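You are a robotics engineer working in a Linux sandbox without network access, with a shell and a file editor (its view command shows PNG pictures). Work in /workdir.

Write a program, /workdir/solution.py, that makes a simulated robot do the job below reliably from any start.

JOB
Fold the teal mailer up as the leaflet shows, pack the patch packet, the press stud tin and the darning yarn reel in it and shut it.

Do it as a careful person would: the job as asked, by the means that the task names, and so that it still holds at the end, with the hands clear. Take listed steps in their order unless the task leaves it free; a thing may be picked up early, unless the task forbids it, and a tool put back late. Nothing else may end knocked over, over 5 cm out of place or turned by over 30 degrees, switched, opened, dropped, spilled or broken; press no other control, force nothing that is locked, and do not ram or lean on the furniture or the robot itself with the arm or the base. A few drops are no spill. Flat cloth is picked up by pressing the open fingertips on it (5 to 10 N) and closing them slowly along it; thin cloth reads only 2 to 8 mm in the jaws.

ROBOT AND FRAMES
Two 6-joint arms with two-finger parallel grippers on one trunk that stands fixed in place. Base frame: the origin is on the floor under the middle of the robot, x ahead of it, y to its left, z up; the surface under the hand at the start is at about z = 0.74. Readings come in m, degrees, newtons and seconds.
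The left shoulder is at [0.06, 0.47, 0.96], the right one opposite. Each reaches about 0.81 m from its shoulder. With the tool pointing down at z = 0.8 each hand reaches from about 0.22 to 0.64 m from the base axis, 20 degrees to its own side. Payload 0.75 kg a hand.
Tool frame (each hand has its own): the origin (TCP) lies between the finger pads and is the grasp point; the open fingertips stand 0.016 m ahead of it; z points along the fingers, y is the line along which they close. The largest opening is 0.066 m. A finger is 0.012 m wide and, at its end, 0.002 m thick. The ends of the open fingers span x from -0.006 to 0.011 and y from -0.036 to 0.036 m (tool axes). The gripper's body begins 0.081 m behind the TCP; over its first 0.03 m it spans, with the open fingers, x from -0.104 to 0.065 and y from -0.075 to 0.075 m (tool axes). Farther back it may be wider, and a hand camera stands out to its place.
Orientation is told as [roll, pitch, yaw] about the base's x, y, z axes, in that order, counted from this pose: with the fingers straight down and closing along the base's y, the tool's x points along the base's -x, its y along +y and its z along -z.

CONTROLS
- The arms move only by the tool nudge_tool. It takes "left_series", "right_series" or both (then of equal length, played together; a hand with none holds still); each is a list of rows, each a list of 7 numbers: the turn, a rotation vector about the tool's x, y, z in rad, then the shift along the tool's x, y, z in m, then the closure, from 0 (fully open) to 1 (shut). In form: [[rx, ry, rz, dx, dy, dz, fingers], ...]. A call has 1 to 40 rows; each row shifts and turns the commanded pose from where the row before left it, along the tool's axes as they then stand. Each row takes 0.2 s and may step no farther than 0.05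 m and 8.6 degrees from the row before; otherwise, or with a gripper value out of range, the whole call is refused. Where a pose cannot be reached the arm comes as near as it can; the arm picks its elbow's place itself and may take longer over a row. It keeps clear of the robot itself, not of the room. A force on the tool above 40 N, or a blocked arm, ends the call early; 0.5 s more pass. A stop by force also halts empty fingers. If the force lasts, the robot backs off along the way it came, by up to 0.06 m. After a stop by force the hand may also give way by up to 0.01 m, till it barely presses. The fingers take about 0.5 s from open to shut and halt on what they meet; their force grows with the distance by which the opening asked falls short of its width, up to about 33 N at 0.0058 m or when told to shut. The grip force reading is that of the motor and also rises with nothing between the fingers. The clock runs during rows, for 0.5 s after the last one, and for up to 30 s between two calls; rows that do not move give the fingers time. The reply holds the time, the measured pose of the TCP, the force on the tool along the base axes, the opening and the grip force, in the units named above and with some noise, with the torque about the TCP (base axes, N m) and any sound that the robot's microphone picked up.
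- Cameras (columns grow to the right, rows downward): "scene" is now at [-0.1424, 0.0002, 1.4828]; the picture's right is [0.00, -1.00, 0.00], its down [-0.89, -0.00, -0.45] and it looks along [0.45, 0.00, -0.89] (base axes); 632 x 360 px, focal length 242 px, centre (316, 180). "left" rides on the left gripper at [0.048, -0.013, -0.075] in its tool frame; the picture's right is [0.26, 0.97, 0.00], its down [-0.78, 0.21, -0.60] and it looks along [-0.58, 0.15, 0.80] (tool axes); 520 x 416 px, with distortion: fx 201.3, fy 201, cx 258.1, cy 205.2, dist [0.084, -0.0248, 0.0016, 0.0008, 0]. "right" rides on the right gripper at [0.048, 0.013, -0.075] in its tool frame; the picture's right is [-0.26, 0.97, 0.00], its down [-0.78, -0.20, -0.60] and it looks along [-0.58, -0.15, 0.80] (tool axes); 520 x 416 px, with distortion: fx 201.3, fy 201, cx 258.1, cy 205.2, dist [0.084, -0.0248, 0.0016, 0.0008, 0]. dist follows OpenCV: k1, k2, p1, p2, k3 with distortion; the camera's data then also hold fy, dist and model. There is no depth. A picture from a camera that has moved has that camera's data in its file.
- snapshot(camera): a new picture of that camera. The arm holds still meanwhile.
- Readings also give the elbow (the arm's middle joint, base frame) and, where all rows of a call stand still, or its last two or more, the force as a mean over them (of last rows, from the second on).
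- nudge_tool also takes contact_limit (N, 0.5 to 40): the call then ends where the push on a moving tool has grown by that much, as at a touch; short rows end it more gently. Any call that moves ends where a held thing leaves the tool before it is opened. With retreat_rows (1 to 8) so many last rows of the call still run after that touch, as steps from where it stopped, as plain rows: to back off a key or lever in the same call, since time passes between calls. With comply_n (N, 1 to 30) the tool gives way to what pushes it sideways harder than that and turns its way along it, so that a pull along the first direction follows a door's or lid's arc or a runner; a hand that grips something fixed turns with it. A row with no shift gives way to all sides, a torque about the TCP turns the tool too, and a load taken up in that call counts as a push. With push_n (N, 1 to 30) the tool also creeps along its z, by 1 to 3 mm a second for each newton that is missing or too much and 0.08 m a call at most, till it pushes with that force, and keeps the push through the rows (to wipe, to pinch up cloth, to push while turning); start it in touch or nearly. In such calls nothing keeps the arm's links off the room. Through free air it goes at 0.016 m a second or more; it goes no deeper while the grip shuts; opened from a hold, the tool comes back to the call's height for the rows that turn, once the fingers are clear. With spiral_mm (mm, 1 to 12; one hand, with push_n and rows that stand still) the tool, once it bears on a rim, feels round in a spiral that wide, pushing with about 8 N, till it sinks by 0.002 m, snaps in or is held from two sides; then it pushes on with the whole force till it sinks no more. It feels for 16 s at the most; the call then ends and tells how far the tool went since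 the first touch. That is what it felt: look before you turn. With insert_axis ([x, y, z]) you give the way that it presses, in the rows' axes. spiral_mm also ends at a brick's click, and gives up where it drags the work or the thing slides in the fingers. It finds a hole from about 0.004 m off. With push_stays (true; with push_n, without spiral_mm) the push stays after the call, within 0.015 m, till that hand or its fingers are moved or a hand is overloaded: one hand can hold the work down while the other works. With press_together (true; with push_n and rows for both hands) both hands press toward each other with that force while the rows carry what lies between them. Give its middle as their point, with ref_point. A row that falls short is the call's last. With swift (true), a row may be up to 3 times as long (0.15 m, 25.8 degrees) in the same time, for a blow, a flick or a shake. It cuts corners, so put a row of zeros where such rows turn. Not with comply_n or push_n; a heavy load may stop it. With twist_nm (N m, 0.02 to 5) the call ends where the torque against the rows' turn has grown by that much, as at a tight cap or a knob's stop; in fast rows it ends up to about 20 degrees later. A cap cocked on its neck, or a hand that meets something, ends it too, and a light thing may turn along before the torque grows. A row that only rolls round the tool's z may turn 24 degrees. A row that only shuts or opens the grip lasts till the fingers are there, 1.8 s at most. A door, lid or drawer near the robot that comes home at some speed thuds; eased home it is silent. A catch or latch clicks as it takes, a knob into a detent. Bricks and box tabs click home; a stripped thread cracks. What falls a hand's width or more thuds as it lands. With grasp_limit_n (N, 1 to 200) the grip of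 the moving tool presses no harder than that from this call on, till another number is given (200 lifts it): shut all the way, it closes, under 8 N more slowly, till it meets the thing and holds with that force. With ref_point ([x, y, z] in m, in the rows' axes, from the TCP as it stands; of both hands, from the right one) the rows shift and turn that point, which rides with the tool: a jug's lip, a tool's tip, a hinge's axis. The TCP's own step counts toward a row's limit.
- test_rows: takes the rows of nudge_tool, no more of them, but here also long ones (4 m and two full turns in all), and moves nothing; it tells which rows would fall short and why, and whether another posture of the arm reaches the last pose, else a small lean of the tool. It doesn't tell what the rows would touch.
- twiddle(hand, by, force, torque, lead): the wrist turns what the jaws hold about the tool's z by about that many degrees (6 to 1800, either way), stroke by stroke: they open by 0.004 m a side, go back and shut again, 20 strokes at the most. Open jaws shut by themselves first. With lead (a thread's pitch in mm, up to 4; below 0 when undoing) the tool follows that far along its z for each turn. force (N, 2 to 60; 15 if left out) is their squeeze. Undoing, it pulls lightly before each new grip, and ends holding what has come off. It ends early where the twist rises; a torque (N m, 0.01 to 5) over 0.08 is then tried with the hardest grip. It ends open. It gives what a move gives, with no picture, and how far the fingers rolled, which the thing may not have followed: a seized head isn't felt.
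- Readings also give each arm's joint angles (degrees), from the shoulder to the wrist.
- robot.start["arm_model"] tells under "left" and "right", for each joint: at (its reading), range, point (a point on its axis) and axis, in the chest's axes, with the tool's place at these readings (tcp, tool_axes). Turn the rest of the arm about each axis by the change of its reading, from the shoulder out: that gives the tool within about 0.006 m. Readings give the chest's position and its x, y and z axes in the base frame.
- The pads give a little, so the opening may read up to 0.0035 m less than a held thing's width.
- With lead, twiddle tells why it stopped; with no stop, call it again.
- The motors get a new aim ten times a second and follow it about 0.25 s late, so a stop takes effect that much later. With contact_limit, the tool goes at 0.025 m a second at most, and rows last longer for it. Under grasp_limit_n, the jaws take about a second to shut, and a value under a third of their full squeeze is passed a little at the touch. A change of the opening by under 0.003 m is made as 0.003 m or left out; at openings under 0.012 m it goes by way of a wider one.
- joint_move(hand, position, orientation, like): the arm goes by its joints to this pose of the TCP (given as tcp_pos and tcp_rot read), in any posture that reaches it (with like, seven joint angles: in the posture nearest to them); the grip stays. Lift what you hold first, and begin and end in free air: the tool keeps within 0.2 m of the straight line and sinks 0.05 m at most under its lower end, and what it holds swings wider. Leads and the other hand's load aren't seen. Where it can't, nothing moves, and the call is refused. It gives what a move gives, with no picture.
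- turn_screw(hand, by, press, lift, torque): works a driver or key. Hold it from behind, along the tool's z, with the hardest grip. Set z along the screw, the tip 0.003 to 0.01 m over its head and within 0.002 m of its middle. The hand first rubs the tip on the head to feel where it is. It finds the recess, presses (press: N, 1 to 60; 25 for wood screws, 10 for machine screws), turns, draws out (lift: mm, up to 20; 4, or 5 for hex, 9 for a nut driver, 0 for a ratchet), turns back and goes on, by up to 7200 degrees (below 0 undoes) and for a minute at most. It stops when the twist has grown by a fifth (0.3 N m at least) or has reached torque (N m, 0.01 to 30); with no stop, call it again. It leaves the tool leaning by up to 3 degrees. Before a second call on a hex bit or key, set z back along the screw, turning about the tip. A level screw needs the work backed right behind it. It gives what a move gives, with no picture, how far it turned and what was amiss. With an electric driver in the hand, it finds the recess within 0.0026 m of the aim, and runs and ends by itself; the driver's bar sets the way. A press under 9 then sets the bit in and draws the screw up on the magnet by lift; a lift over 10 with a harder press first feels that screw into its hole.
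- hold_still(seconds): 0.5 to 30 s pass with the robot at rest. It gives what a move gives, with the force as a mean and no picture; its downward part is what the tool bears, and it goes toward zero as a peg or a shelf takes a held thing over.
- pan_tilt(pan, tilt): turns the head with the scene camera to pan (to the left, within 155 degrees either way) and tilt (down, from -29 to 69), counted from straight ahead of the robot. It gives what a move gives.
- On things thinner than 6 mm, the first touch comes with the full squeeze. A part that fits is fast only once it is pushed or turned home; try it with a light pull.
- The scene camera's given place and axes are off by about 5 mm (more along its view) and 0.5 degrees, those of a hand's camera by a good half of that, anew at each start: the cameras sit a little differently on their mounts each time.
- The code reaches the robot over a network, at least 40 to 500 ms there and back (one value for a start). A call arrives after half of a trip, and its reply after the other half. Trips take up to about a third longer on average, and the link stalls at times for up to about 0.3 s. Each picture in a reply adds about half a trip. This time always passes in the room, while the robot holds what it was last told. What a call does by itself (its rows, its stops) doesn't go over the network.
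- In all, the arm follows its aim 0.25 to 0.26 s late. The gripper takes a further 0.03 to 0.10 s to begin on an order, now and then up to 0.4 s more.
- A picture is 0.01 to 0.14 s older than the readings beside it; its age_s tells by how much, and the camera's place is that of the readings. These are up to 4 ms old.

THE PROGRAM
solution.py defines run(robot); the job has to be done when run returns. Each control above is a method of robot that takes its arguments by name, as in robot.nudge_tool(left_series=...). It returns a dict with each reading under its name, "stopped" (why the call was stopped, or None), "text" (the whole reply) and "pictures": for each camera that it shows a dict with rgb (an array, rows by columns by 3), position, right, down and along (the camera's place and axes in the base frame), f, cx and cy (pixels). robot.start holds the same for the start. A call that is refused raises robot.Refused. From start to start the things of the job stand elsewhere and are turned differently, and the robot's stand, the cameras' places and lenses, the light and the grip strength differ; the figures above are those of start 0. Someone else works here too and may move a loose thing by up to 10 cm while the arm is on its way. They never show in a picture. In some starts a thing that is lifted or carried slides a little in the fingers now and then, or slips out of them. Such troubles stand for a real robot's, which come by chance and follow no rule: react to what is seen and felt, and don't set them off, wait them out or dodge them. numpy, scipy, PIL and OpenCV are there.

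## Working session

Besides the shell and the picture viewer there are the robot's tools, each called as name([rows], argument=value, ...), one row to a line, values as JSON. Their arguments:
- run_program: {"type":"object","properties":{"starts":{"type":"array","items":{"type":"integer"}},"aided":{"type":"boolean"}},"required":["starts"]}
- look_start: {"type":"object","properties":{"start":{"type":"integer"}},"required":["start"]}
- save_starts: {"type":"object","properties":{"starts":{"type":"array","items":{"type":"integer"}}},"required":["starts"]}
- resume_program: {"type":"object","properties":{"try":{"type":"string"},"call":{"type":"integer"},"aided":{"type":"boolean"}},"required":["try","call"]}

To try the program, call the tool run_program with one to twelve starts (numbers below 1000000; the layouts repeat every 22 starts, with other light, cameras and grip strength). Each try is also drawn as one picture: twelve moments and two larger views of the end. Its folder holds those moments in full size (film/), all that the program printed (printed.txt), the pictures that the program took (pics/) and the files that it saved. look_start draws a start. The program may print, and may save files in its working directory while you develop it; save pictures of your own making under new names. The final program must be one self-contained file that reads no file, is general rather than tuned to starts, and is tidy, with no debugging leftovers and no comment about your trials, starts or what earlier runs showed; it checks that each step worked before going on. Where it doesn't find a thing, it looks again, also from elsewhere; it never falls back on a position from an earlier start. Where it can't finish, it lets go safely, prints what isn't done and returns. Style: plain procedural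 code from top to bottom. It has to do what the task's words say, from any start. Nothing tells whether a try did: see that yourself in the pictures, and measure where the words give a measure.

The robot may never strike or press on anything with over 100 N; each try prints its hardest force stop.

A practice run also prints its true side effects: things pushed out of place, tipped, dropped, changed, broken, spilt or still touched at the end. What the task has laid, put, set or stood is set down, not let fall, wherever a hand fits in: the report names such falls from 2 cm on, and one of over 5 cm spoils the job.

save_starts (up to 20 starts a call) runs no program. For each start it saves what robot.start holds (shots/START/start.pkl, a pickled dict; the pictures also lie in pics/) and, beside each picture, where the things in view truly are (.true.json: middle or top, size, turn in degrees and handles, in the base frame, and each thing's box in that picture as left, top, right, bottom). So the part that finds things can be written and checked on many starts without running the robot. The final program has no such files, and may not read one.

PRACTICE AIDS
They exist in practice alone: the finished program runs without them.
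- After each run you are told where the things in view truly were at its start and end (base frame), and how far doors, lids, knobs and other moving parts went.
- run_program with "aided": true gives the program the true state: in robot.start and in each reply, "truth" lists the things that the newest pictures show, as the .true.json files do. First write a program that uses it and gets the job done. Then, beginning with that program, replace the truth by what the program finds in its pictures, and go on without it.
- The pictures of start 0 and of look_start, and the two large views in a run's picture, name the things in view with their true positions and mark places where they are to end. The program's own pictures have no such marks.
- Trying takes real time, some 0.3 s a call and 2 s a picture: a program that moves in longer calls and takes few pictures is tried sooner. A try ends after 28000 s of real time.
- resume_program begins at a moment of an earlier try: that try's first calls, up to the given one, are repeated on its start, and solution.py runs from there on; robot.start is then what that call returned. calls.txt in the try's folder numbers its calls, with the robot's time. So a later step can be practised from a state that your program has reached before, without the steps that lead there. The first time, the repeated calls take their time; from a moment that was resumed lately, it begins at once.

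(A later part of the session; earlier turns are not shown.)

View /workdir/v/a.png

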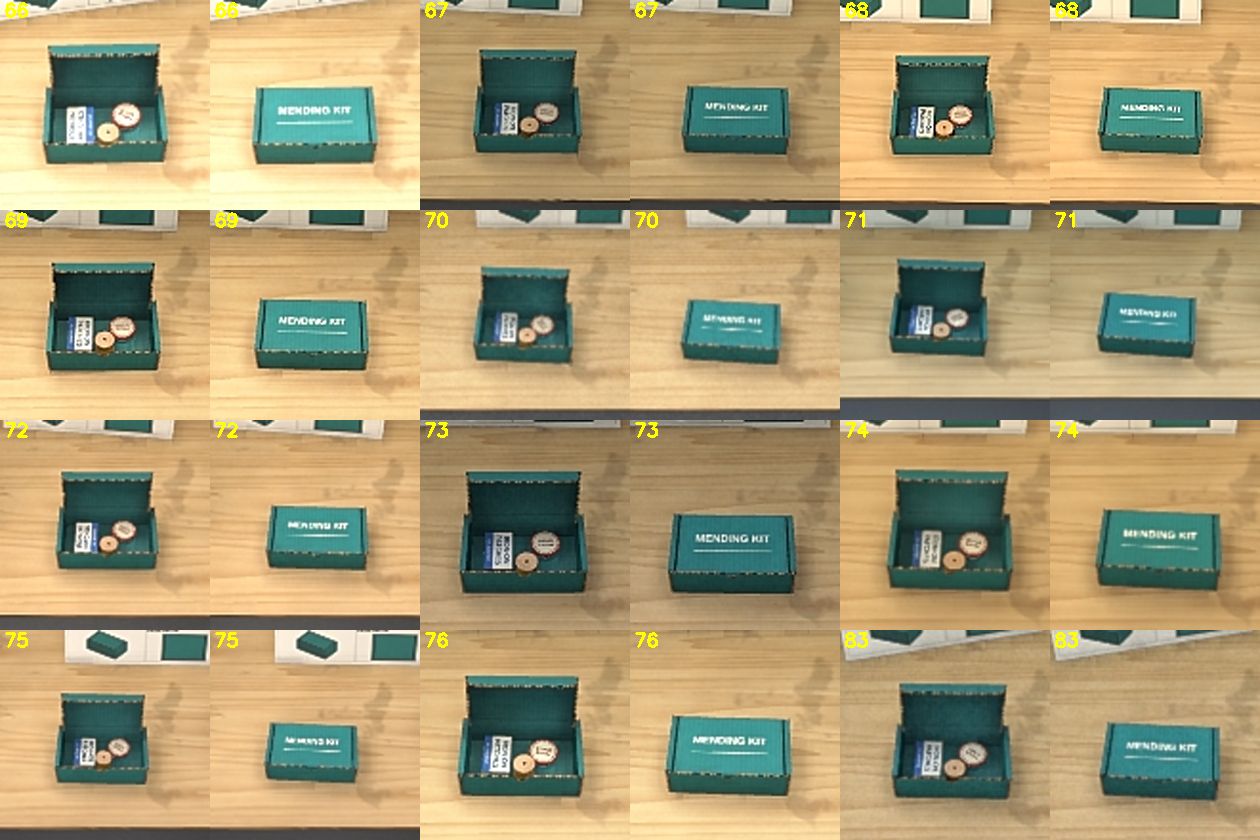

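View /workdir/v/b.png

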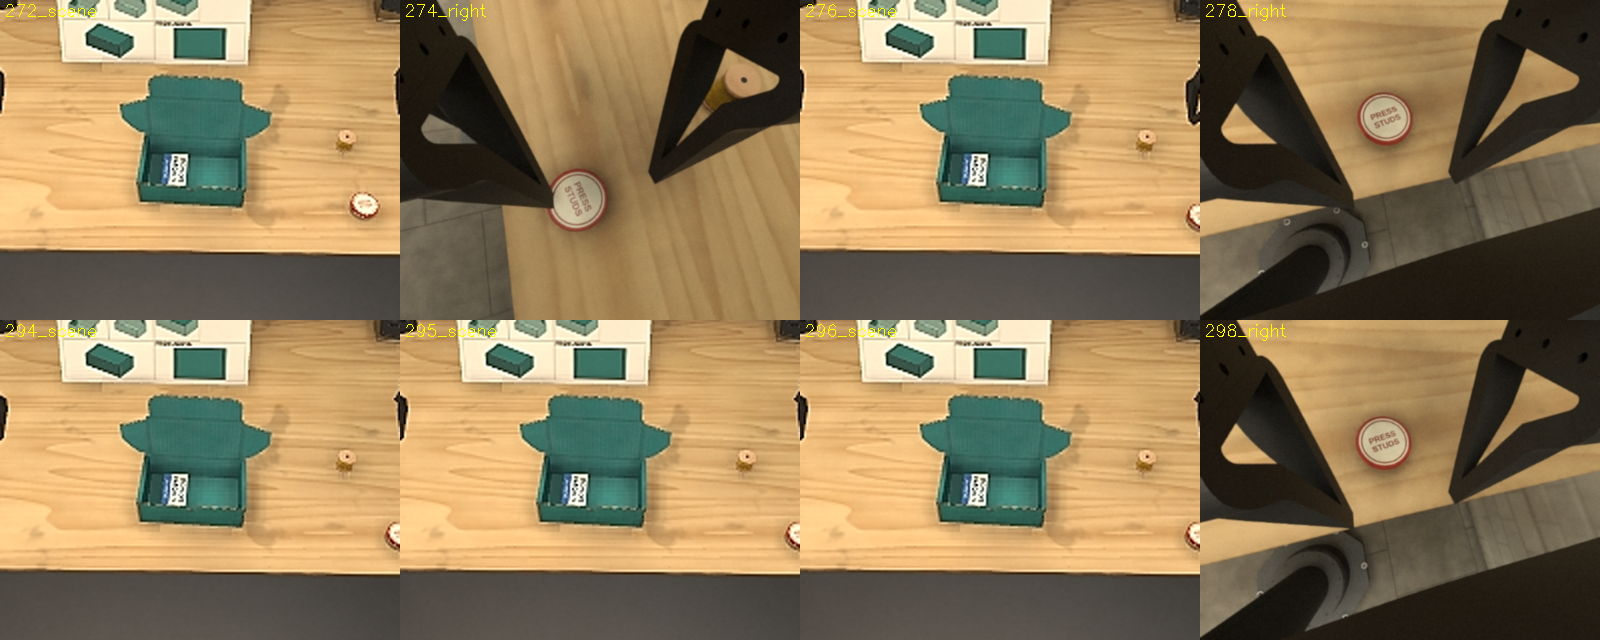

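run_program(starts=[78,79,80,81,82,84,85,86,87,99,105,113])

```text
start 78: the program ran to its end; ended at 606 s after 349 calls; force stops 0; side effects: none; picture: runs/070_start78/film.png
truly, at the start (base frame, m): teal mailer middle [0.357, 0.033, 0.741], turned -119.0 degrees; patch packet middle [0.408, 0.314, 0.749], turned -27.0 degrees; teal mailer inside top [0.36, 0.031, 0.743], turned -119.0 degrees; press stud tin middle [0.411, -0.224, 0.75], turned -56.0 degrees; darning yarn reel middle [0.496, -0.321, 0.755], turned -125.0 degrees; teal mailer front wall middle [0.284, 0.072, 0.741], turned to 0.0 degrees (shut 90.0, open 0.0); teal mailer left front ear middle [0.34, 0.172, 0.741], turned to -0.0 degrees (shut 90.0, open 0.0); teal mailer left outer wall middle [0.416, 0.14, 0.741], turned to -0.0 degrees (shut 90.0, open 0.0); teal mailer left wall top middle [0.431, 0.168, 0.741], turned to 0.0 degrees (shut 90.0, open 0.0); teal mailer right lid wing middle [0.452, -0.137, 0.741], turned to 0.0 degrees (shut 90.0, open 0.0); teal mailer right back ear middle [0.374, -0.106, 0.741], turned to 0.0 degrees (shut 90.0, open 0.0); teal mailer back wall middle [0.43, -0.007, 0.741], turned to -0.0 degrees (shut 90.0, open 0.0); teal mailer left back ear middle [0.483, 0.093, 0.741], turned to 0.0 degrees (shut 90.0, open 0.0); teal mailer left inner wall middle [0.447, 0.196, 0.741], turned to 0.0 degrees (shut 90.0, open 0.0); teal mailer right front ear middle [0.231, -0.028, 0.741], turned to -0.0 degrees (shut 90.0, open 0.0); teal mailer right inner wall middle [0.267, -0.131, 0.741], turned to 0.0 degrees (shut 90.0, open 0.0)
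truly, at the end (base frame, m): teal mailer middle [0.375, 0.0, 0.741], turned -94.0 degrees; teal mailer left wall top middle [0.381, 0.09, 0.799], turned to 93.8 degrees (shut 90.0, open 0.0); teal mailer right wall top middle [0.37, -0.09, 0.799], turned to 92.3 degrees (shut 90.0, open 0.0); teal mailer left outer wall middle [0.381, 0.093, 0.771], turned to 89.5 degrees (shut 90.0, open 0.0); teal mailer left inner wall middle [0.381, 0.086, 0.771], turned to 85.5 degrees (shut 90.0, open 0.0); teal mailer right outer wall middle [0.369, -0.093, 0.771], turned to 89.5 degrees (shut 90.0, open 0.0); teal mailer left lid wing middle [0.381, 0.08, 0.776], turned to 94.7 degrees (shut 90.0, open 0.0); teal mailer right inner wall middle [0.37, -0.086, 0.771], turned to 87.0 degrees (shut 90.0, open 0.0); teal mailer right lid wing middle [0.371, -0.081, 0.776], turned to 93.2 degrees (shut 90.0, open 0.0); teal mailer lid middle [0.376, 0.0, 0.797], turned to 91.5 degrees (shut 90.0, open 0.0); teal mailer back wall middle [0.429, -0.003, 0.771], turned to 91.1 degrees (shut 90.0, open 0.0); teal mailer tuck flap middle [0.324, 0.003, 0.769], turned to 88.1 degrees (shut 90.0, open 0.0); teal mailer front wall middle [0.321, 0.003, 0.77], turned to 89.3 degrees (shut 90.0, open 0.0); mailer leaflet middle [0.783, -0.11, 0.873], turned -86.0 degrees
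truly, parts that move: teal mailer front wall turns from 90 (shut) to 0 (open) degrees: 0 at the start, -2.8 to 90.7 on the way, 89.3 at the end; teal mailer left front ear turns from 90 (shut) to 0 (open) degrees: -0 at the start, -0 to 163.7 on the way, 89.5 at the end; teal mailer left outer wall turns from 90 (shut) to 0 (open) degrees: -0 at the start, -1.3 to 90.2 on the way, 89.5 at the end; teal mailer left wall top turns from 90 (shut) to 0 (open) degrees: 0 at the start, 0 to 98.8 on the way, 93.8 at the end; teal mailer right lid wing turns from 90 (shut) to 0 (open) degrees: 0 at the start, 0 to 162 on the way, 93.2 at the end; teal mailer right back ear turns from 90 (shut) to 0 (open) degrees: 0 at the start, -15.3 to 161.6 on the way, 89.5 at the end; teal mailer back wall turns from 90 (shut) to 0 (open) degrees: -0 at the start, -0.5 to 147.2 on the way, 91.1 at the end; teal mailer left back ear turns from 90 (shut) to 0 (open) degrees: 0 at the start, -32.5 to 168.2 on the way, 89.5 at the end
The mailer is folded, packed and shut.

start 79: the program ran to its end; ended at 652 s after 367 calls; force stops 0; side effects: none; picture: runs/070_start79/film.png
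truly, at the start (base frame, m): teal mailer middle [0.388, -0.088, 0.741], turned -116.0 degrees; patch packet middle [0.32, 0.173, 0.749], turned -24.0 degrees; teal mailer inside top [0.392, -0.089, 0.743], turned -116.0 degrees; press stud tin middle [0.386, -0.326, 0.75], turned -91.0 degrees; darning yarn reel middle [0.466, -0.326, 0.755], turned -108.0 degrees; teal mailer front wall middle [0.314, -0.051, 0.741], turned to 0.0 degrees (shut 90.0, open 0.0); teal mailer left front ear middle [0.365, 0.05, 0.741], turned to -0.0 degrees (shut 90.0, open 0.0); teal mailer left outer wall middle [0.442, 0.022, 0.741], turned to -0.0 degrees (shut 90.0, open 0.0); teal mailer right front ear middle [0.265, -0.154, 0.741], turned to -0.0 degrees (shut 90.0, open 0.0); teal mailer left wall top middle [0.456, 0.051, 0.741], turned to 0.0 degrees (shut 90.0, open 0.0); teal mailer left inner wall middle [0.47, 0.08, 0.741], turned to 0.0 degrees (shut 90.0, open 0.0); teal mailer right outer wall middle [0.335, -0.198, 0.741], turned to -0.0 degrees (shut 90.0, open 0.0); teal mailer back wall middle [0.463, -0.124, 0.741], turned to -0.0 degrees (shut 90.0, open 0.0); teal mailer left back ear middle [0.512, -0.021, 0.741], turned to 0.0 degrees (shut 90.0, open 0.0); teal mailer right wall top middle [0.32, -0.227, 0.741], turned to 0.0 degrees (shut 90.0, open 0.0); teal mailer right inner wall middle [0.306, -0.255, 0.741], turned to 0.0 degrees (shut 90.0, open 0.0)
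truly, at the end (base frame, m): teal mailer middle [0.372, -0.009, 0.741], turned -97.0 degrees; teal mailer right wall top middle [0.361, -0.098, 0.799], turned to 94.5 degrees (shut 90.0, open 0.0); teal mailer left wall top middle [0.383, 0.081, 0.799], turned to 93.6 degrees (shut 90.0, open 0.0); teal mailer right outer wall middle [0.36, -0.102, 0.771], turned to 89.5 degrees (shut 90.0, open 0.0); teal mailer left outer wall middle [0.383, 0.084, 0.771], turned to 89.5 degrees (shut 90.0, open 0.0); teal mailer right lid wing middle [0.363, -0.09, 0.776], turned to 90.9 degrees (shut 90.0, open 0.0); teal mailer right inner wall middle [0.361, -0.095, 0.77], turned to 84.8 degrees (shut 90.0, open 0.0); teal mailer left inner wall middle [0.382, 0.077, 0.771], turned to 85.7 degrees (shut 90.0, open 0.0); teal mailer left lid wing middle [0.382, 0.07, 0.776], turned to 96.6 degrees (shut 90.0, open 0.0); teal mailer lid middle [0.372, -0.009, 0.797], turned to 91.5 degrees (shut 90.0, open 0.0); teal mailer back wall middle [0.425, -0.015, 0.771], turned to 91.1 degrees (shut 90.0, open 0.0); teal mailer tuck flap middle [0.321, -0.003, 0.769], turned to 88.1 degrees (shut 90.0, open 0.0); teal mailer front wall middle [0.318, -0.002, 0.77], turned to 89.3 degrees (shut 90.0, open 0.0); mailer leaflet middle [0.791, 0.036, 0.873], turned -88.0 degrees
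truly, parts that move: teal mailer front wall turns from 90 (shut) to 0 (open) degrees: 0 at the start, -3 to 91.3 on the way, 89.3 at the end; teal mailer left front ear turns from 90 (shut) to 0 (open) degrees: -0 at the start, -0 to 167.5 on the way, 89.5 at the end; teal mailer left outer wall turns from 90 (shut) to 0 (open) degrees: -0 at the start, -1.3 to 90.3 on the way, 89.5 at the end; teal mailer right front ear turns from 90 (shut) to 0 (open) degrees: -0 at the start, -1.5 to 163.3 on the way, 89.5 at the end; teal mailer left wall top turns from 90 (shut) to 0 (open) degrees: 0 at the start, 0 to 98.7 on the way, 93.6 at the end; teal mailer left inner wall turns from 90 (shut) to 0 (open) degrees: 0 at the start, 0 to 109 on the way, 85.7 at the end; teal mailer right outer wall turns from 90 (shut) to 0 (open) degrees: -0 at the start, -1.3 to 90.2 on the way, 89.5 at the end; teal mailer back wall turns from 90 (shut) to 0 (open) degrees: -0 at the start, -0.3 to 147.7 on the way, 91.1 at the end
Trouble: the tuck flap is caught
The mailer is folded, packed and shut.

start 80: the program ran to its end; ended at 713 s after 355 calls; force stops 0; side effects: none; picture: runs/070_start80/film.png
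truly, at the start (base frame, m): teal mailer middle [0.319, -0.002, 0.741], turned -103.0 degrees; patch packet middle [0.366, 0.281, 0.749], turned -36.0 degrees; teal mailer inside top [0.323, -0.003, 0.743], turned -103.0 degrees; press stud tin middle [0.385, -0.347, 0.75], turned -53.0 degrees; darning yarn reel middle [0.54, -0.263, 0.755], turned -99.0 degrees; teal mailer left outer wall middle [0.347, 0.117, 0.741], turned to -0.0 degrees (shut 90.0, open 0.0); teal mailer left wall top middle [0.355, 0.148, 0.741], turned to 0.0 degrees (shut 90.0, open 0.0); teal mailer left back ear middle [0.425, 0.089, 0.741], turned to 0.0 degrees (shut 90.0, open 0.0); teal mailer left front ear middle [0.266, 0.127, 0.741], turned to -0.0 degrees (shut 90.0, open 0.0); teal mailer left inner wall middle [0.362, 0.179, 0.741], turned to 0.0 degrees (shut 90.0, open 0.0); teal mailer front wall middle [0.239, 0.017, 0.741], turned to -0.0 degrees (shut 90.0, open 0.0); teal mailer back wall middle [0.4, -0.022, 0.741], turned to -0.0 degrees (shut 90.0, open 0.0); teal mailer left lid wing middle [0.504, 0.06, 0.741], turned to 0.0 degrees (shut 90.0, open 0.0); teal mailer right inner wall middle [0.276, -0.184, 0.741], turned to 0.0 degrees (shut 90.0, open 0.0); teal mailer right back ear middle [0.372, -0.132, 0.741], turned to 0.0 degrees (shut 90.0, open 0.0); teal mailer lid middle [0.479, -0.041, 0.741], turned to -0.0 degrees (shut 90.0, open 0.0)
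truly, at the end (base frame, m): teal mailer middle [0.376, 0.003, 0.741], turned -90.0 degrees; teal mailer left wall top middle [0.376, 0.093, 0.8], turned to 87.4 degrees (shut 90.0, open 0.0); teal mailer right wall top middle [0.376, -0.087, 0.799], turned to 93.9 degrees (shut 90.0, open 0.0); teal mailer left outer wall middle [0.376, 0.097, 0.771], turned to 89.5 degrees (shut 90.0, open 0.0); teal mailer left inner wall middle [0.376, 0.089, 0.771], turned to 91.9 degrees (shut 90.0, open 0.0); teal mailer right outer wall middle [0.376, -0.09, 0.771], turned to 89.5 degrees (shut 90.0, open 0.0); teal mailer left lid wing middle [0.376, 0.083, 0.776], turned to 96.1 degrees (shut 90.0, open 0.0); teal mailer right inner wall middle [0.376, -0.083, 0.771], turned to 85.4 degrees (shut 90.0, open 0.0); teal mailer right lid wing middle [0.377, -0.077, 0.776], turned to 94.6 degrees (shut 90.0, open 0.0); teal mailer lid middle [0.376, 0.003, 0.797], turned to 91.5 degrees (shut 90.0, open 0.0); teal mailer back wall middle [0.429, 0.003, 0.771], turned to 91.1 degrees (shut 90.0, open 0.0); teal mailer tuck flap middle [0.324, 0.003, 0.769], turned to 88.1 degrees (shut 90.0, open 0.0); teal mailer front wall middle [0.321, 0.003, 0.77], turned to 89.3 degrees (shut 90.0, open 0.0); mailer leaflet middle [0.784, -0.043, 0.873], turned -85.0 degrees
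truly, parts that move: teal mailer left outer wall turns from 90 (shut) to 0 (open) degrees: -0 at the start, -1.3 to 90.3 on the way, 89.5 at the end; teal mailer left wall top turns from 90 (shut) to 0 (open) degrees: 0 at the start, 0 to 98.7 on the way, 87.4 at the end; teal mailer left back ear turns from 90 (shut) to 0 (open) degrees: 0 at the start, -27.9 to 163.5 on the way, 89.5 at the end; teal mailer left front ear turns from 90 (shut) to 0 (open) degrees: -0 at the start, -0 to 167 on the way, 89.5 at the end; teal mailer left inner wall turns from 90 (shut) to 0 (open) degrees: 0 at the start, 0 to 107.6 on the way, 91.9 at the end; teal mailer front wall turns from 90 (shut) to 0 (open) degrees: -0 at the start, -3.7 to 90.8 on the way, 89.3 at the end; teal mailer back wall turns from 90 (shut) to 0 (open) degrees: -0 at the start, -0.6 to 148.2 on the way, 91.1 at the end; teal mailer left lid wing turns from 90 (shut) to 0 (open) degrees: 0 at the start, 0 to 166.1 on the way, 96.1 at the end
Trouble: the right front ear does not stay folded
The mailer is folded, packed and shut.

start 81: the program ran to its end; ended at 709 s after 339 calls; force stops 0; side effects: none; picture: runs/070_start81/film.png
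truly, at the start (base frame, m): teal mailer middle [0.372, -0.063, 0.741], turned -75.0 degrees; patch packet middle [0.482, 0.271, 0.749], turned 11.0 degrees; teal mailer inside top [0.376, -0.062, 0.743], turned -75.0 degrees; press stud tin middle [0.355, -0.325, 0.75], turned -59.0 degrees; darning yarn reel middle [0.515, -0.267, 0.755], turned -89.0 degrees; teal mailer left wall top middle [0.332, 0.087, 0.741], turned to 0.0 degrees (shut 90.0, open 0.0); teal mailer left outer wall middle [0.34, 0.055, 0.741], turned to -0.0 degrees (shut 90.0, open 0.0); teal mailer left inner wall middle [0.324, 0.117, 0.741], turned to 0.0 degrees (shut 90.0, open 0.0); teal mailer left back ear middle [0.422, 0.068, 0.741], turned to 0.0 degrees (shut 90.0, open 0.0); teal mailer left front ear middle [0.264, 0.026, 0.741], turned to -0.0 degrees (shut 90.0, open 0.0); teal mailer back wall middle [0.452, -0.041, 0.741], turned to -0.0 degrees (shut 90.0, open 0.0); teal mailer left lid wing middle [0.505, 0.08, 0.741], turned to 0.0 degrees (shut 90.0, open 0.0); teal mailer front wall middle [0.292, -0.084, 0.741], turned to 0.0 degrees (shut 90.0, open 0.0); teal mailer right front ear middle [0.323, -0.194, 0.741], turned to -0.0 degrees (shut 90.0, open 0.0); teal mailer right wall top middle [0.412, -0.212, 0.741], turned to 0.0 degrees (shut 90.0, open 0.0); teal mailer right inner wall middle [0.421, -0.243, 0.741], turned to 0.0 degrees (shut 90.0, open 0.0)
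truly, at the end (base frame, m): teal mailer middle [0.376, 0.002, 0.741], turned -94.0 degrees; teal mailer left wall top middle [0.383, 0.092, 0.8], turned to 85.1 degrees (shut 90.0, open 0.0); teal mailer right wall top middle [0.37, -0.088, 0.799], turned to 93.8 degrees (shut 90.0, open 0.0); teal mailer left outer wall middle [0.383, 0.096, 0.771], turned to 89.5 degrees (shut 90.0, open 0.0); teal mailer right outer wall middle [0.37, -0.091, 0.771], turned to 89.5 degrees (shut 90.0, open 0.0); teal mailer left inner wall middle [0.382, 0.089, 0.772], turned to 94.2 degrees (shut 90.0, open 0.0); teal mailer left lid wing middle [0.383, 0.082, 0.776], turned to 94.6 degrees (shut 90.0, open 0.0); teal mailer right inner wall middle [0.37, -0.084, 0.771], turned to 85.5 degrees (shut 90.0, open 0.0); teal mailer right lid wing middle [0.371, -0.078, 0.776], turned to 94.7 degrees (shut 90.0, open 0.0); teal mailer lid middle [0.377, 0.002, 0.797], turned to 91.5 degrees (shut 90.0, open 0.0); teal mailer back wall middle [0.43, -0.001, 0.771], turned to 91.1 degrees (shut 90.0, open 0.0); teal mailer tuck flap middle [0.325, 0.006, 0.769], turned to 88.1 degrees (shut 90.0, open 0.0); teal mailer front wall middle [0.322, 0.006, 0.77], turned to 89.3 degrees (shut 90.0, open 0.0); mailer leaflet middle [0.775, -0.022, 0.873], turned -101.0 degrees
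truly, parts that move: teal mailer left wall top turns from 90 (shut) to 0 (open) degrees: 0 at the start, -0.1 to 98.8 on the way, 85.1 at the end; teal mailer left outer wall turns from 90 (shut) to 0 (open) degrees: -0 at the start, -1.2 to 90.2 on the way, 89.5 at the end; teal mailer left inner wall turns from 90 (shut) to 0 (open) degrees: 0 at the start, 0 to 109.6 on the way, 94.2 at the end; teal mailer left back ear turns from 90 (shut) to 0 (open) degrees: 0 at the start, -27.8 to 160.9 on the way, 89.5 at the end; teal mailer left front ear turns from 90 (shut) to 0 (open) degrees: -0 at the start, -0 to 161.6 on the way, 89.5 at the end; teal mailer back wall turns from 90 (shut) to 0 (open) degrees: -0 at the start, -0.5 to 140.9 on the way, 91.1 at the end; teal mailer left lid wing turns from 90 (shut) to 0 (open) degrees: 0 at the start, -0.7 to 163.2 on the way, 94.6 at the end; teal mailer front wall turns from 90 (shut) to 0 (open) degrees: 0 at the start, -3.5 to 91.1 on the way, 89.3 at the end
The mailer is folded, packed and shut.

start 82: the program ran to its end; ended at 597 s after 331 calls; force stops 0; side effects: none; picture: runs/070_start82/film.png
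truly, at the start (base frame, m): teal mailer middle [0.339, 0.02, 0.741], turned -108.0 degrees; patch packet middle [0.384, 0.327, 0.749], turned 25.0 degrees; teal mailer inside top [0.343, 0.019, 0.743], turned -108.0 degrees; press stud tin middle [0.373, -0.279, 0.75], turned -112.0 degrees; darning yarn reel middle [0.561, -0.272, 0.755], turned -58.0 degrees; teal mailer left wall top middle [0.387, 0.167, 0.741], turned to 0.0 degrees (shut 90.0, open 0.0); teal mailer left inner wall middle [0.397, 0.197, 0.741], turned to 0.0 degrees (shut 90.0, open 0.0); teal mailer left outer wall middle [0.377, 0.136, 0.741], turned to -0.0 degrees (shut 90.0, open 0.0); teal mailer left front ear middle [0.296, 0.153, 0.741], turned to -0.0 degrees (shut 90.0, open 0.0); teal mailer left back ear middle [0.452, 0.103, 0.741], turned to 0.0 degrees (shut 90.0, open 0.0); teal mailer right back ear middle [0.381, -0.113, 0.741], turned to 0.0 degrees (shut 90.0, open 0.0); teal mailer right inner wall middle [0.281, -0.157, 0.741], turned to 0.0 degrees (shut 90.0, open 0.0); teal mailer right wall top middle [0.291, -0.127, 0.741], turned to 0.0 degrees (shut 90.0, open 0.0); teal mailer right lid wing middle [0.464, -0.129, 0.741], turned to 0.0 degrees (shut 90.0, open 0.0); teal mailer right outer wall middle [0.301, -0.096, 0.741], turned to -0.0 degrees (shut 90.0, open 0.0); teal mailer front wall middle [0.26, 0.046, 0.741], turned to 0.0 degrees (shut 90.0, open 0.0)
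truly, at the end (base frame, m): teal mailer middle [0.377, 0.006, 0.741], turned -93.0 degrees; teal mailer left wall top middle [0.382, 0.096, 0.799], turned to 93.7 degrees (shut 90.0, open 0.0); teal mailer right wall top middle [0.372, -0.084, 0.799], turned to 94.1 degrees (shut 90.0, open 0.0); teal mailer left outer wall middle [0.382, 0.099, 0.771], turned to 89.5 degrees (shut 90.0, open 0.0); teal mailer left inner wall middle [0.381, 0.092, 0.771], turned to 85.6 degrees (shut 90.0, open 0.0); teal mailer left lid wing middle [0.382, 0.086, 0.776], turned to 94.1 degrees (shut 90.0, open 0.0); teal mailer right outer wall middle [0.372, -0.087, 0.771], turned to 89.5 degrees (shut 90.0, open 0.0); teal mailer right inner wall middle [0.373, -0.08, 0.771], turned to 85.2 degrees (shut 90.0, open 0.0); teal mailer right lid wing middle [0.374, -0.074, 0.776], turned to 94.2 degrees (shut 90.0, open 0.0); teal mailer lid middle [0.378, 0.006, 0.797], turned to 91.5 degrees (shut 90.0, open 0.0); teal mailer back wall middle [0.43, 0.003, 0.771], turned to 91.1 degrees (shut 90.0, open 0.0); teal mailer tuck flap middle [0.326, 0.009, 0.769], turned to 88.1 degrees (shut 90.0, open 0.0); teal mailer front wall middle [0.323, 0.009, 0.77], turned to 89.3 degrees (shut 90.0, open 0.0)
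truly, parts that move: teal mailer left wall top turns from 90 (shut) to 0 (open) degrees: 0 at the start, 0 to 98.9 on the way, 93.7 at the end; teal mailer left inner wall turns from 90 (shut) to 0 (open) degrees: 0 at the start, 0 to 107.5 on the way, 85.6 at the end; teal mailer left outer wall turns from 90 (shut) to 0 (open) degrees: -0 at the start, -1.3 to 90.2 on the way, 89.5 at the end; teal mailer left front ear turns from 90 (shut) to 0 (open) degrees: -0 at the start, -0 to 160.8 on the way, 89.5 at the end; teal mailer left back ear turns from 90 (shut) to 0 (open) degrees: 0 at the start, -27.8 to 160.9 on the way, 89.5 at the end; teal mailer right back ear turns from 90 (shut) to 0 (open) degrees: 0 at the start, -12.6 to 166.7 on the way, 89.5 at the end; teal mailer right inner wall turns from 90 (shut) to 0 (open) degrees: 0 at the start, 0 to 108.5 on the way, 85.2 at the end; teal mailer right wall top turns from 90 (shut) to 0 (open) degrees: 0 at the start, 0 to 98.1 on the way, 94.1 at the end
The mailer is folded, packed and shut.

start 84: the program ran to its end; ended at 639 s after 355 calls; force stops 0; side effects: none; picture: runs/070_start84/film.png
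truly, at the start (base frame, m): teal mailer middle [0.342, -0.061, 0.741], turned -64.0 degrees; patch packet middle [0.413, 0.261, 0.749], turned 28.0 degrees; teal mailer inside top [0.345, -0.059, 0.743], turned -64.0 degrees; press stud tin middle [0.337, -0.313, 0.75], turned -102.0 degrees; darning yarn reel middle [0.446, -0.328, 0.755], turned -97.0 degrees; teal mailer right front ear middle [0.318, -0.199, 0.741], turned to -0.0 degrees (shut 90.0, open 0.0); teal mailer right inner wall middle [0.424, -0.228, 0.741], turned to 0.0 degrees (shut 90.0, open 0.0); teal mailer right wall top middle [0.41, -0.2, 0.741], turned to 0.0 degrees (shut 90.0, open 0.0); teal mailer right outer wall middle [0.395, -0.171, 0.741], turned to -0.0 degrees (shut 90.0, open 0.0); teal mailer left back ear middle [0.365, 0.077, 0.741], turned to 0.0 degrees (shut 90.0, open 0.0); teal mailer left outer wall middle [0.288, 0.049, 0.741], turned to -0.0 degrees (shut 90.0, open 0.0); teal mailer back wall middle [0.416, -0.024, 0.741], turned to -0.0 degrees (shut 90.0, open 0.0); teal mailer left wall top middle [0.273, 0.078, 0.741], turned to 0.0 degrees (shut 90.0, open 0.0); teal mailer left lid wing middle [0.444, 0.104, 0.741], turned to 0.0 degrees (shut 90.0, open 0.0); teal mailer left inner wall middle [0.26, 0.107, 0.741], turned to 0.0 degrees (shut 90.0, open 0.0); teal mailer lid middle [0.489, 0.011, 0.741], turned to -0.0 degrees (shut 90.0, open 0.0)
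truly, at the end (base frame, m): teal mailer middle [0.376, 0.004, 0.741], turned -93.0 degrees; teal mailer left wall top middle [0.381, 0.094, 0.8], turned to 86.5 degrees (shut 90.0, open 0.0); teal mailer right wall top middle [0.372, -0.086, 0.799], turned to 91.2 degrees (shut 90.0, open 0.0); teal mailer left outer wall middle [0.381, 0.097, 0.771], turned to 89.5 degrees (shut 90.0, open 0.0); teal mailer left inner wall middle [0.381, 0.09, 0.771], turned to 92.8 degrees (shut 90.0, open 0.0); teal mailer left lid wing middle [0.382, 0.084, 0.776], turned to 94.8 degrees (shut 90.0, open 0.0); teal mailer right outer wall middle [0.372, -0.09, 0.771], turned to 89.5 degrees (shut 90.0, open 0.0); teal mailer right inner wall middle [0.372, -0.083, 0.771], turned to 88.1 degrees (shut 90.0, open 0.0); teal mailer right lid wing middle [0.373, -0.077, 0.776], turned to 94.2 degrees (shut 90.0, open 0.0); teal mailer lid middle [0.377, 0.004, 0.797], turned to 91.5 degrees (shut 90.0, open 0.0); teal mailer back wall middle [0.43, 0.001, 0.771], turned to 91.1 degrees (shut 90.0, open 0.0); teal mailer tuck flap middle [0.325, 0.006, 0.769], turned to 88.1 degrees (shut 90.0, open 0.0); teal mailer front wall middle [0.322, 0.007, 0.77], turned to 89.3 degrees (shut 90.0, open 0.0); mailer leaflet middle [0.759, -0.067, 0.873], turned -93.0 degrees
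truly, parts that move: teal mailer right front ear turns from 90 (shut) to 0 (open) degrees: -0 at the start, -0.9 to 162.7 on the way, 89.5 at the end; teal mailer right inner wall turns from 90 (shut) to 0 (open) degrees: 0 at the start, 0 to 109.6 on the way, 88.1 at the end; teal mailer right wall top turns from 90 (shut) to 0 (open) degrees: 0 at the start, 0 to 96.6 on the way, 91.2 at the end; teal mailer right outer wall turns from 90 (shut) to 0 (open) degrees: -0 at the start, -1.2 to 89.9 on the way, 89.5 at the end; teal mailer left back ear turns from 90 (shut) to 0 (open) degrees: 0 at the start, -26.1 to 162.3 on the way, 89.5 at the end; teal mailer left outer wall turns from 90 (shut) to 0 (open) degrees: -0 at the start, -1.2 to 90.3 on the way, 89.5 at the end; teal mailer back wall turns from 90 (shut) to 0 (open) degrees: -0 at the start, -0.7 to 143.1 on the way, 91.1 at the end; teal mailer left wall top turns from 90 (shut) to 0 (open) degrees: 0 at the start, 0 to 99 on the way, 86.5 at the end
Trouble: the right hand lost its grip
The mailer is folded, packed and shut.

start 85: the program ran to its end; ended at 598 s after 335 calls; force stops 0; side effects: none; picture: runs/070_start85/film.png
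truly, at the start (base frame, m): teal mailer middle [0.324, 0.015, 0.741], turned -100.0 degrees; patch packet middle [0.342, 0.33, 0.749], turned -9.0 degrees; teal mailer inside top [0.328, 0.014, 0.743], turned -100.0 degrees; press stud tin middle [0.44, -0.206, 0.75], turned -56.0 degrees; darning yarn reel middle [0.512, -0.198, 0.755], turned -82.0 degrees; teal mailer right wall top middle [0.298, -0.138, 0.741], turned to 0.0 degrees (shut 90.0, open 0.0); teal mailer right outer wall middle [0.303, -0.106, 0.741], turned to -0.0 degrees (shut 90.0, open 0.0); teal mailer right inner wall middle [0.292, -0.169, 0.741], turned to 0.0 degrees (shut 90.0, open 0.0); teal mailer right back ear middle [0.385, -0.111, 0.741], turned to 0.0 degrees (shut 90.0, open 0.0); teal mailer right front ear middle [0.224, -0.083, 0.741], turned to -0.0 degrees (shut 90.0, open 0.0); teal mailer left outer wall middle [0.345, 0.135, 0.741], turned to -0.0 degrees (shut 90.0, open 0.0); teal mailer left wall top middle [0.351, 0.167, 0.741], turned to 0.0 degrees (shut 90.0, open 0.0); teal mailer left inner wall middle [0.356, 0.199, 0.741], turned to 0.0 degrees (shut 90.0, open 0.0); teal mailer left front ear middle [0.263, 0.141, 0.741], turned to -0.0 degrees (shut 90.0, open 0.0); teal mailer right lid wing middle [0.469, -0.115, 0.741], turned to 0.0 degrees (shut 90.0, open 0.0); teal mailer left back ear middle [0.424, 0.113, 0.741], turned to 0.0 degrees (shut 90.0, open 0.0)
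truly, at the end (base frame, m): teal mailer middle [0.374, -0.003, 0.741], turned -93.0 degrees; teal mailer left wall top middle [0.379, 0.087, 0.799], turned to 93.7 degrees (shut 90.0, open 0.0); teal mailer right wall top middle [0.369, -0.093, 0.799], turned to 94.5 degrees (shut 90.0, open 0.0); teal mailer left outer wall middle [0.379, 0.09, 0.771], turned to 89.5 degrees (shut 90.0, open 0.0); teal mailer right outer wall middle [0.369, -0.097, 0.771], turned to 89.5 degrees (shut 90.0, open 0.0); teal mailer left inner wall middle [0.379, 0.083, 0.771], turned to 85.6 degrees (shut 90.0, open 0.0); teal mailer left lid wing middle [0.379, 0.077, 0.776], turned to 94.5 degrees (shut 90.0, open 0.0); teal mailer right inner wall middle [0.369, -0.09, 0.77], turned to 84.8 degrees (shut 90.0, open 0.0); teal mailer right lid wing middle [0.37, -0.084, 0.776], turned to 92.1 degrees (shut 90.0, open 0.0); teal mailer lid middle [0.374, -0.003, 0.797], turned to 91.3 degrees (shut 90.0, open 0.0); teal mailer back wall middle [0.427, -0.006, 0.771], turned to 91.2 degrees (shut 90.0, open 0.0); teal mailer tuck flap middle [0.323, 0.0, 0.769], turned to 88.3 degrees (shut 90.0, open 0.0); teal mailer front wall middle [0.32, 0.0, 0.77], turned to 89.2 degrees (shut 90.0, open 0.0); mailer leaflet middle [0.782, 0.004, 0.873], turned -86.0 degrees
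truly, parts that move: teal mailer right wall top turns from 90 (shut) to 0 (open) degrees: 0 at the start, 0 to 95.4 on the way, 94.5 at the end; teal mailer right outer wall turns from 90 (shut) to 0 (open) degrees: -0 at the start, -1.1 to 90 on the way, 89.5 at the end; teal mailer right inner wall turns from 90 (shut) to 0 (open) degrees: 0 at the start, 0 to 110.1 on the way, 84.8 at the end; teal mailer right back ear turns from 90 (shut) to 0 (open) degrees: 0 at the start, -12.4 to 161.2 on the way, 89.5 at the end; teal mailer right front ear turns from 90 (shut) to 0 (open) degrees: -0 at the start, -1 to 164.7 on the way, 89.5 at the end; teal mailer left outer wall turns from 90 (shut) to 0 (open) degrees: -0 at the start, -1.1 to 89.9 on the way, 89.5 at the end; teal mailer left wall top turns from 90 (shut) to 0 (open) degrees: 0 at the start, 0 to 98 on the way, 93.7 at the end; teal mailer left inner wall turns from 90 (shut) to 0 (open) degrees: 0 at the start, 0 to 109.5 on the way, 85.6 at the end
The mailer is folded, packed and shut.

start 86: the program ran to its end; ended at 597 s after 336 calls; force stops 0; side effects: none; picture: runs/070_start86/film.png
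truly, at the start (base frame, m): teal mailer middle [0.315, -0.074, 0.741], turned -102.0 degrees; patch packet middle [0.288, 0.289, 0.749], turned -16.0 degrees; teal mailer inside top [0.319, -0.075, 0.743], turned -102.0 degrees; press stud tin middle [0.356, -0.331, 0.75], turned -85.0 degrees; darning yarn reel middle [0.51, -0.269, 0.755], turned -77.0 degrees; teal mailer left outer wall middle [0.34, 0.046, 0.741], turned to -0.0 degrees (shut 90.0, open 0.0); teal mailer left wall top middle [0.347, 0.077, 0.741], turned to 0.0 degrees (shut 90.0, open 0.0); teal mailer left back ear middle [0.418, 0.02, 0.741], turned to 0.0 degrees (shut 90.0, open 0.0); teal mailer left inner wall middle [0.354, 0.108, 0.741], turned to 0.0 degrees (shut 90.0, open 0.0); teal mailer left front ear middle [0.259, 0.054, 0.741], turned to -0.0 degrees (shut 90.0, open 0.0); teal mailer back wall middle [0.396, -0.091, 0.741], turned to -0.0 degrees (shut 90.0, open 0.0); teal mailer front wall middle [0.234, -0.057, 0.741], turned to -0.0 degrees (shut 90.0, open 0.0); teal mailer left lid wing middle [0.498, -0.007, 0.741], turned to 0.0 degrees (shut 90.0, open 0.0); teal mailer lid middle [0.476, -0.108, 0.741], turned to -0.0 degrees (shut 90.0, open 0.0); teal mailer right back ear middle [0.372, -0.202, 0.741], turned to 0.0 degrees (shut 90.0, open 0.0); teal mailer right wall top middle [0.283, -0.226, 0.741], turned to 0.0 degrees (shut 90.0, open 0.0)
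truly, at the end (base frame, m): teal mailer middle [0.378, -0.004, 0.741], turned -90.0 degrees; teal mailer right wall top middle [0.378, -0.094, 0.8], turned to 89.4 degrees (shut 90.0, open 0.0); teal mailer left wall top middle [0.378, 0.086, 0.799], turned to 91.3 degrees (shut 90.0, open 0.0); teal mailer right outer wall middle [0.378, -0.097, 0.771], turned to 89.5 degrees (shut 90.0, open 0.0); teal mailer left outer wall middle [0.378, 0.09, 0.771], turned to 89.5 degrees (shut 90.0, open 0.0); teal mailer right inner wall middle [0.378, -0.09, 0.771], turned to 89.8 degrees (shut 90.0, open 0.0); teal mailer left inner wall middle [0.378, 0.083, 0.771], turned to 88.0 degrees (shut 90.0, open 0.0); teal mailer right lid wing middle [0.379, -0.084, 0.776], turned to 94.7 degrees (shut 90.0, open 0.0); teal mailer left lid wing middle [0.379, 0.077, 0.776], turned to 93.4 degrees (shut 90.0, open 0.0); teal mailer lid middle [0.379, -0.004, 0.797], turned to 91.5 degrees (shut 90.0, open 0.0); teal mailer back wall middle [0.432, -0.004, 0.771], turned to 91.1 degrees (shut 90.0, open 0.0); teal mailer tuck flap middle [0.327, -0.004, 0.769], turned to 88.1 degrees (shut 90.0, open 0.0); teal mailer front wall middle [0.324, -0.004, 0.77], turned to 89.3 degrees (shut 90.0, open 0.0); mailer leaflet middle [0.77, 0.048, 0.873], turned -81.0 degrees
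truly, parts that move: teal mailer left outer wall turns from 90 (shut) to 0 (open) degrees: -0 at the start, -1.1 to 90.2 on the way, 89.5 at the end; teal mailer left wall top turns from 90 (shut) to 0 (open) degrees: 0 at the start, 0 to 98.7 on the way, 91.3 at the end; teal mailer left back ear turns from 90 (shut) to 0 (open) degrees: 0 at the start, -28.1 to 163.8 on the way, 89.5 at the end; teal mailer left inner wall turns from 90 (shut) to 0 (open) degrees: 0 at the start, 0 to 110.1 on the way, 88 at the end; teal mailer left front ear turns from 90 (shut) to 0 (open) degrees: -0 at the start, -0 to 165.5 on the way, 89.5 at the end; teal mailer back wall turns from 90 (shut) to 0 (open) degrees: -0 at the start, -0.6 to 148.2 on the way, 91.1 at the end; teal mailer front wall turns from 90 (shut) to 0 (open) degrees: -0 at the start, -3.7 to 90.2 on the way, 89.3 at the end; teal mailer left lid wing turns from 90 (shut) to 0 (open) degrees: 0 at the start, 0 to 161.4 on the way, 93.4 at the end
The mailer is folded, packed and shut.

start 87: the program ran to its end; ended at 775 s after 340 calls; force stops 0; side effects: none; picture: runs/070_start87/film.png
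truly, at the start (base frame, m): teal mailer middle [0.339, 0.013, 0.741], turned -68.0 degrees; patch packet middle [0.41, 0.304, 0.749], turned -28.0 degrees; teal mailer inside top [0.343, 0.015, 0.743], turned -68.0 degrees; press stud tin middle [0.464, -0.217, 0.75], turned -58.0 degrees; darning yarn reel middle [0.53, -0.328, 0.755], turned -57.0 degrees; teal mailer right front ear middle [0.307, -0.123, 0.741], turned to -0.0 degrees (shut 90.0, open 0.0); teal mailer right wall top middle [0.398, -0.13, 0.741], turned to 0.0 degrees (shut 90.0, open 0.0); teal mailer right outer wall middle [0.386, -0.1, 0.741], turned to -0.0 degrees (shut 90.0, open 0.0); teal mailer right inner wall middle [0.41, -0.159, 0.741], turned to 0.0 degrees (shut 90.0, open 0.0); teal mailer left outer wall middle [0.293, 0.127, 0.741], turned to -0.0 degrees (shut 90.0, open 0.0); teal mailer left front ear middle [0.221, 0.088, 0.741], turned to -0.0 degrees (shut 90.0, open 0.0); teal mailer left wall top middle [0.281, 0.157, 0.741], turned to 0.0 degrees (shut 90.0, open 0.0); teal mailer left inner wall middle [0.269, 0.186, 0.741], turned to 0.0 degrees (shut 90.0, open 0.0); teal mailer front wall middle [0.263, -0.018, 0.741], turned to 0.0 degrees (shut 90.0, open 0.0); teal mailer left back ear middle [0.372, 0.149, 0.741], turned to 0.0 degrees (shut 90.0, open 0.0); teal mailer right back ear middle [0.458, -0.061, 0.741], turned to 0.0 degrees (shut 90.0, open 0.0)
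truly, at the end (base frame, m): teal mailer middle [0.379, 0.002, 0.741], turned -92.0 degrees; teal mailer left wall top middle [0.382, 0.093, 0.8], turned to 89.4 degrees (shut 90.0, open 0.0); teal mailer right wall top middle [0.375, -0.088, 0.799], turned to 93.5 degrees (shut 90.0, open 0.0); teal mailer left outer wall middle [0.382, 0.096, 0.771], turned to 89.5 degrees (shut 90.0, open 0.0); teal mailer right outer wall middle [0.375, -0.091, 0.771], turned to 89.5 degrees (shut 90.0, open 0.0); teal mailer left inner wall middle [0.382, 0.089, 0.771], turned to 89.9 degrees (shut 90.0, open 0.0); teal mailer left lid wing middle [0.383, 0.082, 0.776], turned to 95.5 degrees (shut 90.0, open 0.0); teal mailer right inner wall middle [0.376, -0.084, 0.771], turned to 85.8 degrees (shut 90.0, open 0.0); teal mailer right lid wing middle [0.377, -0.077, 0.776], turned to 96.4 degrees (shut 90.0, open 0.0); teal mailer lid middle [0.379, 0.002, 0.797], turned to 91.5 degrees (shut 90.0, open 0.0); teal mailer back wall middle [0.432, 0.0, 0.771], turned to 91.1 degrees (shut 90.0, open 0.0); teal mailer tuck flap middle [0.328, 0.004, 0.769], turned to 88.1 degrees (shut 90.0, open 0.0); teal mailer front wall middle [0.325, 0.005, 0.77], turned to 89.3 degrees (shut 90.0, open 0.0); mailer leaflet middle [0.776, 0.034, 0.873], turned -94.0 degrees
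truly, parts that move: teal mailer right front ear turns from 90 (shut) to 0 (open) degrees: -0 at the start, -0.7 to 164 on the way, 89.5 at the end; teal mailer right wall top turns from 90 (shut) to 0 (open) degrees: 0 at the start, 0 to 97.8 on the way, 93.5 at the end; teal mailer right outer wall turns from 90 (shut) to 0 (open) degrees: -0 at the start, -1.2 to 90 on the way, 89.5 at the end; teal mailer right inner wall turns from 90 (shut) to 0 (open) degrees: 0 at the start, 0 to 109.7 on the way, 85.8 at the end; teal mailer left outer wall turns from 90 (shut) to 0 (open) degrees: -0 at the start, -1.2 to 90.2 on the way, 89.5 at the end; teal mailer left front ear turns from 90 (shut) to 0 (open) degrees: -0 at the start, -0 to 159.2 on the way, 89.5 at the end; teal mailer left wall top turns from 90 (shut) to 0 (open) degrees: 0 at the start, 0 to 98.9 on the way, 89.4 at the end; teal mailer left inner wall turns from 90 (shut) to 0 (open) degrees: 0 at the start, 0 to 110.7 on the way, 89.9 at the end
The mailer is folded, packed and shut.

start 99: the program ran to its end; ended at 706 s after 326 calls; force stops 0; side effects: none; picture: runs/070_start99/film.png
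truly, at the start (base frame, m): teal mailer middle [0.352, -0.044, 0.741], turned -81.0 degrees; patch packet middle [0.423, 0.344, 0.749], turned 31.0 degrees; teal mailer inside top [0.356, -0.043, 0.743], turned -81.0 degrees; press stud tin middle [0.365, -0.337, 0.75], turned -115.0 degrees; darning yarn reel middle [0.434, -0.323, 0.755], turned -104.0 degrees; teal mailer right wall top middle [0.375, -0.197, 0.741], turned to 0.0 degrees (shut 90.0, open 0.0); teal mailer right inner wall middle [0.38, -0.228, 0.741], turned to 0.0 degrees (shut 90.0, open 0.0); teal mailer right outer wall middle [0.37, -0.165, 0.741], turned to -0.0 degrees (shut 90.0, open 0.0); teal mailer right front ear middle [0.288, -0.168, 0.741], turned to -0.0 degrees (shut 90.0, open 0.0); teal mailer right back ear middle [0.45, -0.143, 0.741], turned to 0.0 degrees (shut 90.0, open 0.0); teal mailer left front ear middle [0.254, 0.056, 0.741], turned to -0.0 degrees (shut 90.0, open 0.0); teal mailer left outer wall middle [0.333, 0.078, 0.741], turned to -0.0 degrees (shut 90.0, open 0.0); teal mailer left wall top middle [0.328, 0.11, 0.741], turned to 0.0 degrees (shut 90.0, open 0.0); teal mailer left inner wall middle [0.324, 0.141, 0.741], turned to 0.0 degrees (shut 90.0, open 0.0); teal mailer front wall middle [0.27, -0.056, 0.741], turned to 0.0 degrees (shut 90.0, open 0.0); teal mailer left back ear middle [0.415, 0.081, 0.741], turned to 0.0 degrees (shut 90.0, open 0.0)
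truly, at the end (base frame, m): teal mailer middle [0.37, 0.007, 0.741], turned -95.0 degrees; teal mailer left wall top middle [0.377, 0.097, 0.799], turned to 92.3 degrees (shut 90.0, open 0.0); teal mailer left outer wall middle [0.378, 0.101, 0.771], turned to 89.5 degrees (shut 90.0, open 0.0); teal mailer right wall top middle [0.362, -0.083, 0.799], turned to 94.7 degrees (shut 90.0, open 0.0); teal mailer left inner wall middle [0.377, 0.093, 0.771], turned to 87.0 degrees (shut 90.0, open 0.0); teal mailer left lid wing middle [0.377, 0.087, 0.776], turned to 96.1 degrees (shut 90.0, open 0.0); teal mailer right outer wall middle [0.362, -0.086, 0.771], turned to 89.6 degrees (shut 90.0, open 0.0); teal mailer right inner wall middle [0.362, -0.079, 0.77], turned to 84.6 degrees (shut 90.0, open 0.0); teal mailer right lid wing middle [0.364, -0.074, 0.776], turned to 92.5 degrees (shut 90.0, open 0.0); teal mailer lid middle [0.37, 0.007, 0.797], turned to 91.4 degrees (shut 90.0, open 0.0); teal mailer back wall middle [0.423, 0.003, 0.771], turned to 91.1 degrees (shut 90.0, open 0.0); teal mailer tuck flap middle [0.319, 0.012, 0.769], turned to 88.1 degrees (shut 90.0, open 0.0); teal mailer front wall middle [0.316, 0.012, 0.77], turned to 89.3 degrees (shut 90.0, open 0.0); mailer leaflet middle [0.748, 0.125, 0.873], turned -75.0 degrees
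truly, parts that move: teal mailer right wall top turns from 90 (shut) to 0 (open) degrees: 0 at the start, 0 to 96.1 on the way, 94.7 at the end; teal mailer right inner wall turns from 90 (shut) to 0 (open) degrees: 0 at the start, 0 to 110 on the way, 84.6 at the end; teal mailer right outer wall turns from 90 (shut) to 0 (open) degrees: -0 at the start, -1.1 to 90 on the way, 89.6 at the end; teal mailer right front ear turns from 90 (shut) to 0 (open) degrees: -0 at the start, -1.4 to 162 on the way, 89.5 at the end; teal mailer right back ear turns from 90 (shut) to 0 (open) degrees: 0 at the start, -12.7 to 162.3 on the way, 89.5 at the end; teal mailer left front ear turns from 90 (shut) to 0 (open) degrees: -0 at the start, -0 to 164.7 on the way, 89.5 at the end; teal mailer left outer wall turns from 90 (shut) to 0 (open) degrees: -0 at the start, -1.1 to 90 on the way, 89.5 at the end; teal mailer left wall top turns from 90 (shut) to 0 (open) degrees: 0 at the start, 0 to 98.5 on the way, 92.3 at the end
The mailer is folded, packed and shut.

start 105: the program ran to its end; ended at 657 s after 341 calls; force stops 0; side effects: none; picture: runs/070_start105/film.png
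truly, at the start (base frame, m): teal mailer middle [0.37, -0.042, 0.741], turned -80.0 degrees; patch packet middle [0.534, 0.172, 0.749], turned -36.0 degrees; teal mailer inside top [0.374, -0.041, 0.743], turned -80.0 degrees; press stud tin middle [0.391, -0.327, 0.75], turned -79.0 degrees; darning yarn reel middle [0.517, -0.311, 0.755], turned -90.0 degrees; teal mailer left outer wall middle [0.348, 0.079, 0.741], turned to -0.0 degrees (shut 90.0, open 0.0); teal mailer left wall top middle [0.342, 0.111, 0.741], turned to 0.0 degrees (shut 90.0, open 0.0); teal mailer left inner wall middle [0.337, 0.142, 0.741], turned to 0.0 degrees (shut 90.0, open 0.0); teal mailer left front ear middle [0.269, 0.055, 0.741], turned to -0.0 degrees (shut 90.0, open 0.0); teal mailer left back ear middle [0.43, 0.084, 0.741], turned to 0.0 degrees (shut 90.0, open 0.0); teal mailer front wall middle [0.288, -0.057, 0.741], turned to 0.0 degrees (shut 90.0, open 0.0); teal mailer back wall middle [0.452, -0.027, 0.741], turned to -0.0 degrees (shut 90.0, open 0.0); teal mailer left lid wing middle [0.514, 0.089, 0.741], turned to 0.0 degrees (shut 90.0, open 0.0); teal mailer right inner wall middle [0.403, -0.225, 0.741], turned to 0.0 degrees (shut 90.0, open 0.0); teal mailer lid middle [0.532, -0.013, 0.741], turned to -0.0 degrees (shut 90.0, open 0.0); teal mailer right wall top middle [0.397, -0.194, 0.741], turned to 0.0 degrees (shut 90.0, open 0.0)
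truly, at the end (base frame, m): teal mailer middle [0.372, 0.001, 0.741], turned -92.0 degrees; teal mailer left wall top middle [0.375, 0.091, 0.8], turned to 89.7 degrees (shut 90.0, open 0.0); teal mailer right wall top middle [0.37, -0.09, 0.8], turned to 89.8 degrees (shut 90.0, open 0.0); teal mailer left outer wall middle [0.375, 0.094, 0.771], turned to 89.5 degrees (shut 90.0, open 0.0); teal mailer left inner wall middle [0.375, 0.087, 0.771], turned to 89.5 degrees (shut 90.0, open 0.0); teal mailer left lid wing middle [0.375, 0.081, 0.776], turned to 95.5 degrees (shut 90.0, open 0.0); teal mailer right outer wall middle [0.369, -0.093, 0.771], turned to 89.5 degrees (shut 90.0, open 0.0); teal mailer right inner wall middle [0.37, -0.086, 0.771], turned to 89.5 degrees (shut 90.0, open 0.0); teal mailer right lid wing middle [0.371, -0.081, 0.776], turned to 91.3 degrees (shut 90.0, open 0.0); teal mailer lid middle [0.373, 0.001, 0.797], turned to 91.5 degrees (shut 90.0, open 0.0); teal mailer back wall middle [0.426, -0.001, 0.771], turned to 91.1 degrees (shut 90.0, open 0.0); teal mailer tuck flap middle [0.321, 0.002, 0.769], turned to 88.1 degrees (shut 90.0, open 0.0); teal mailer front wall middle [0.318, 0.002, 0.77], turned to 89.3 degrees (shut 90.0, open 0.0); mailer leaflet middle [0.784, 0.029, 0.873], turned -77.0 degrees
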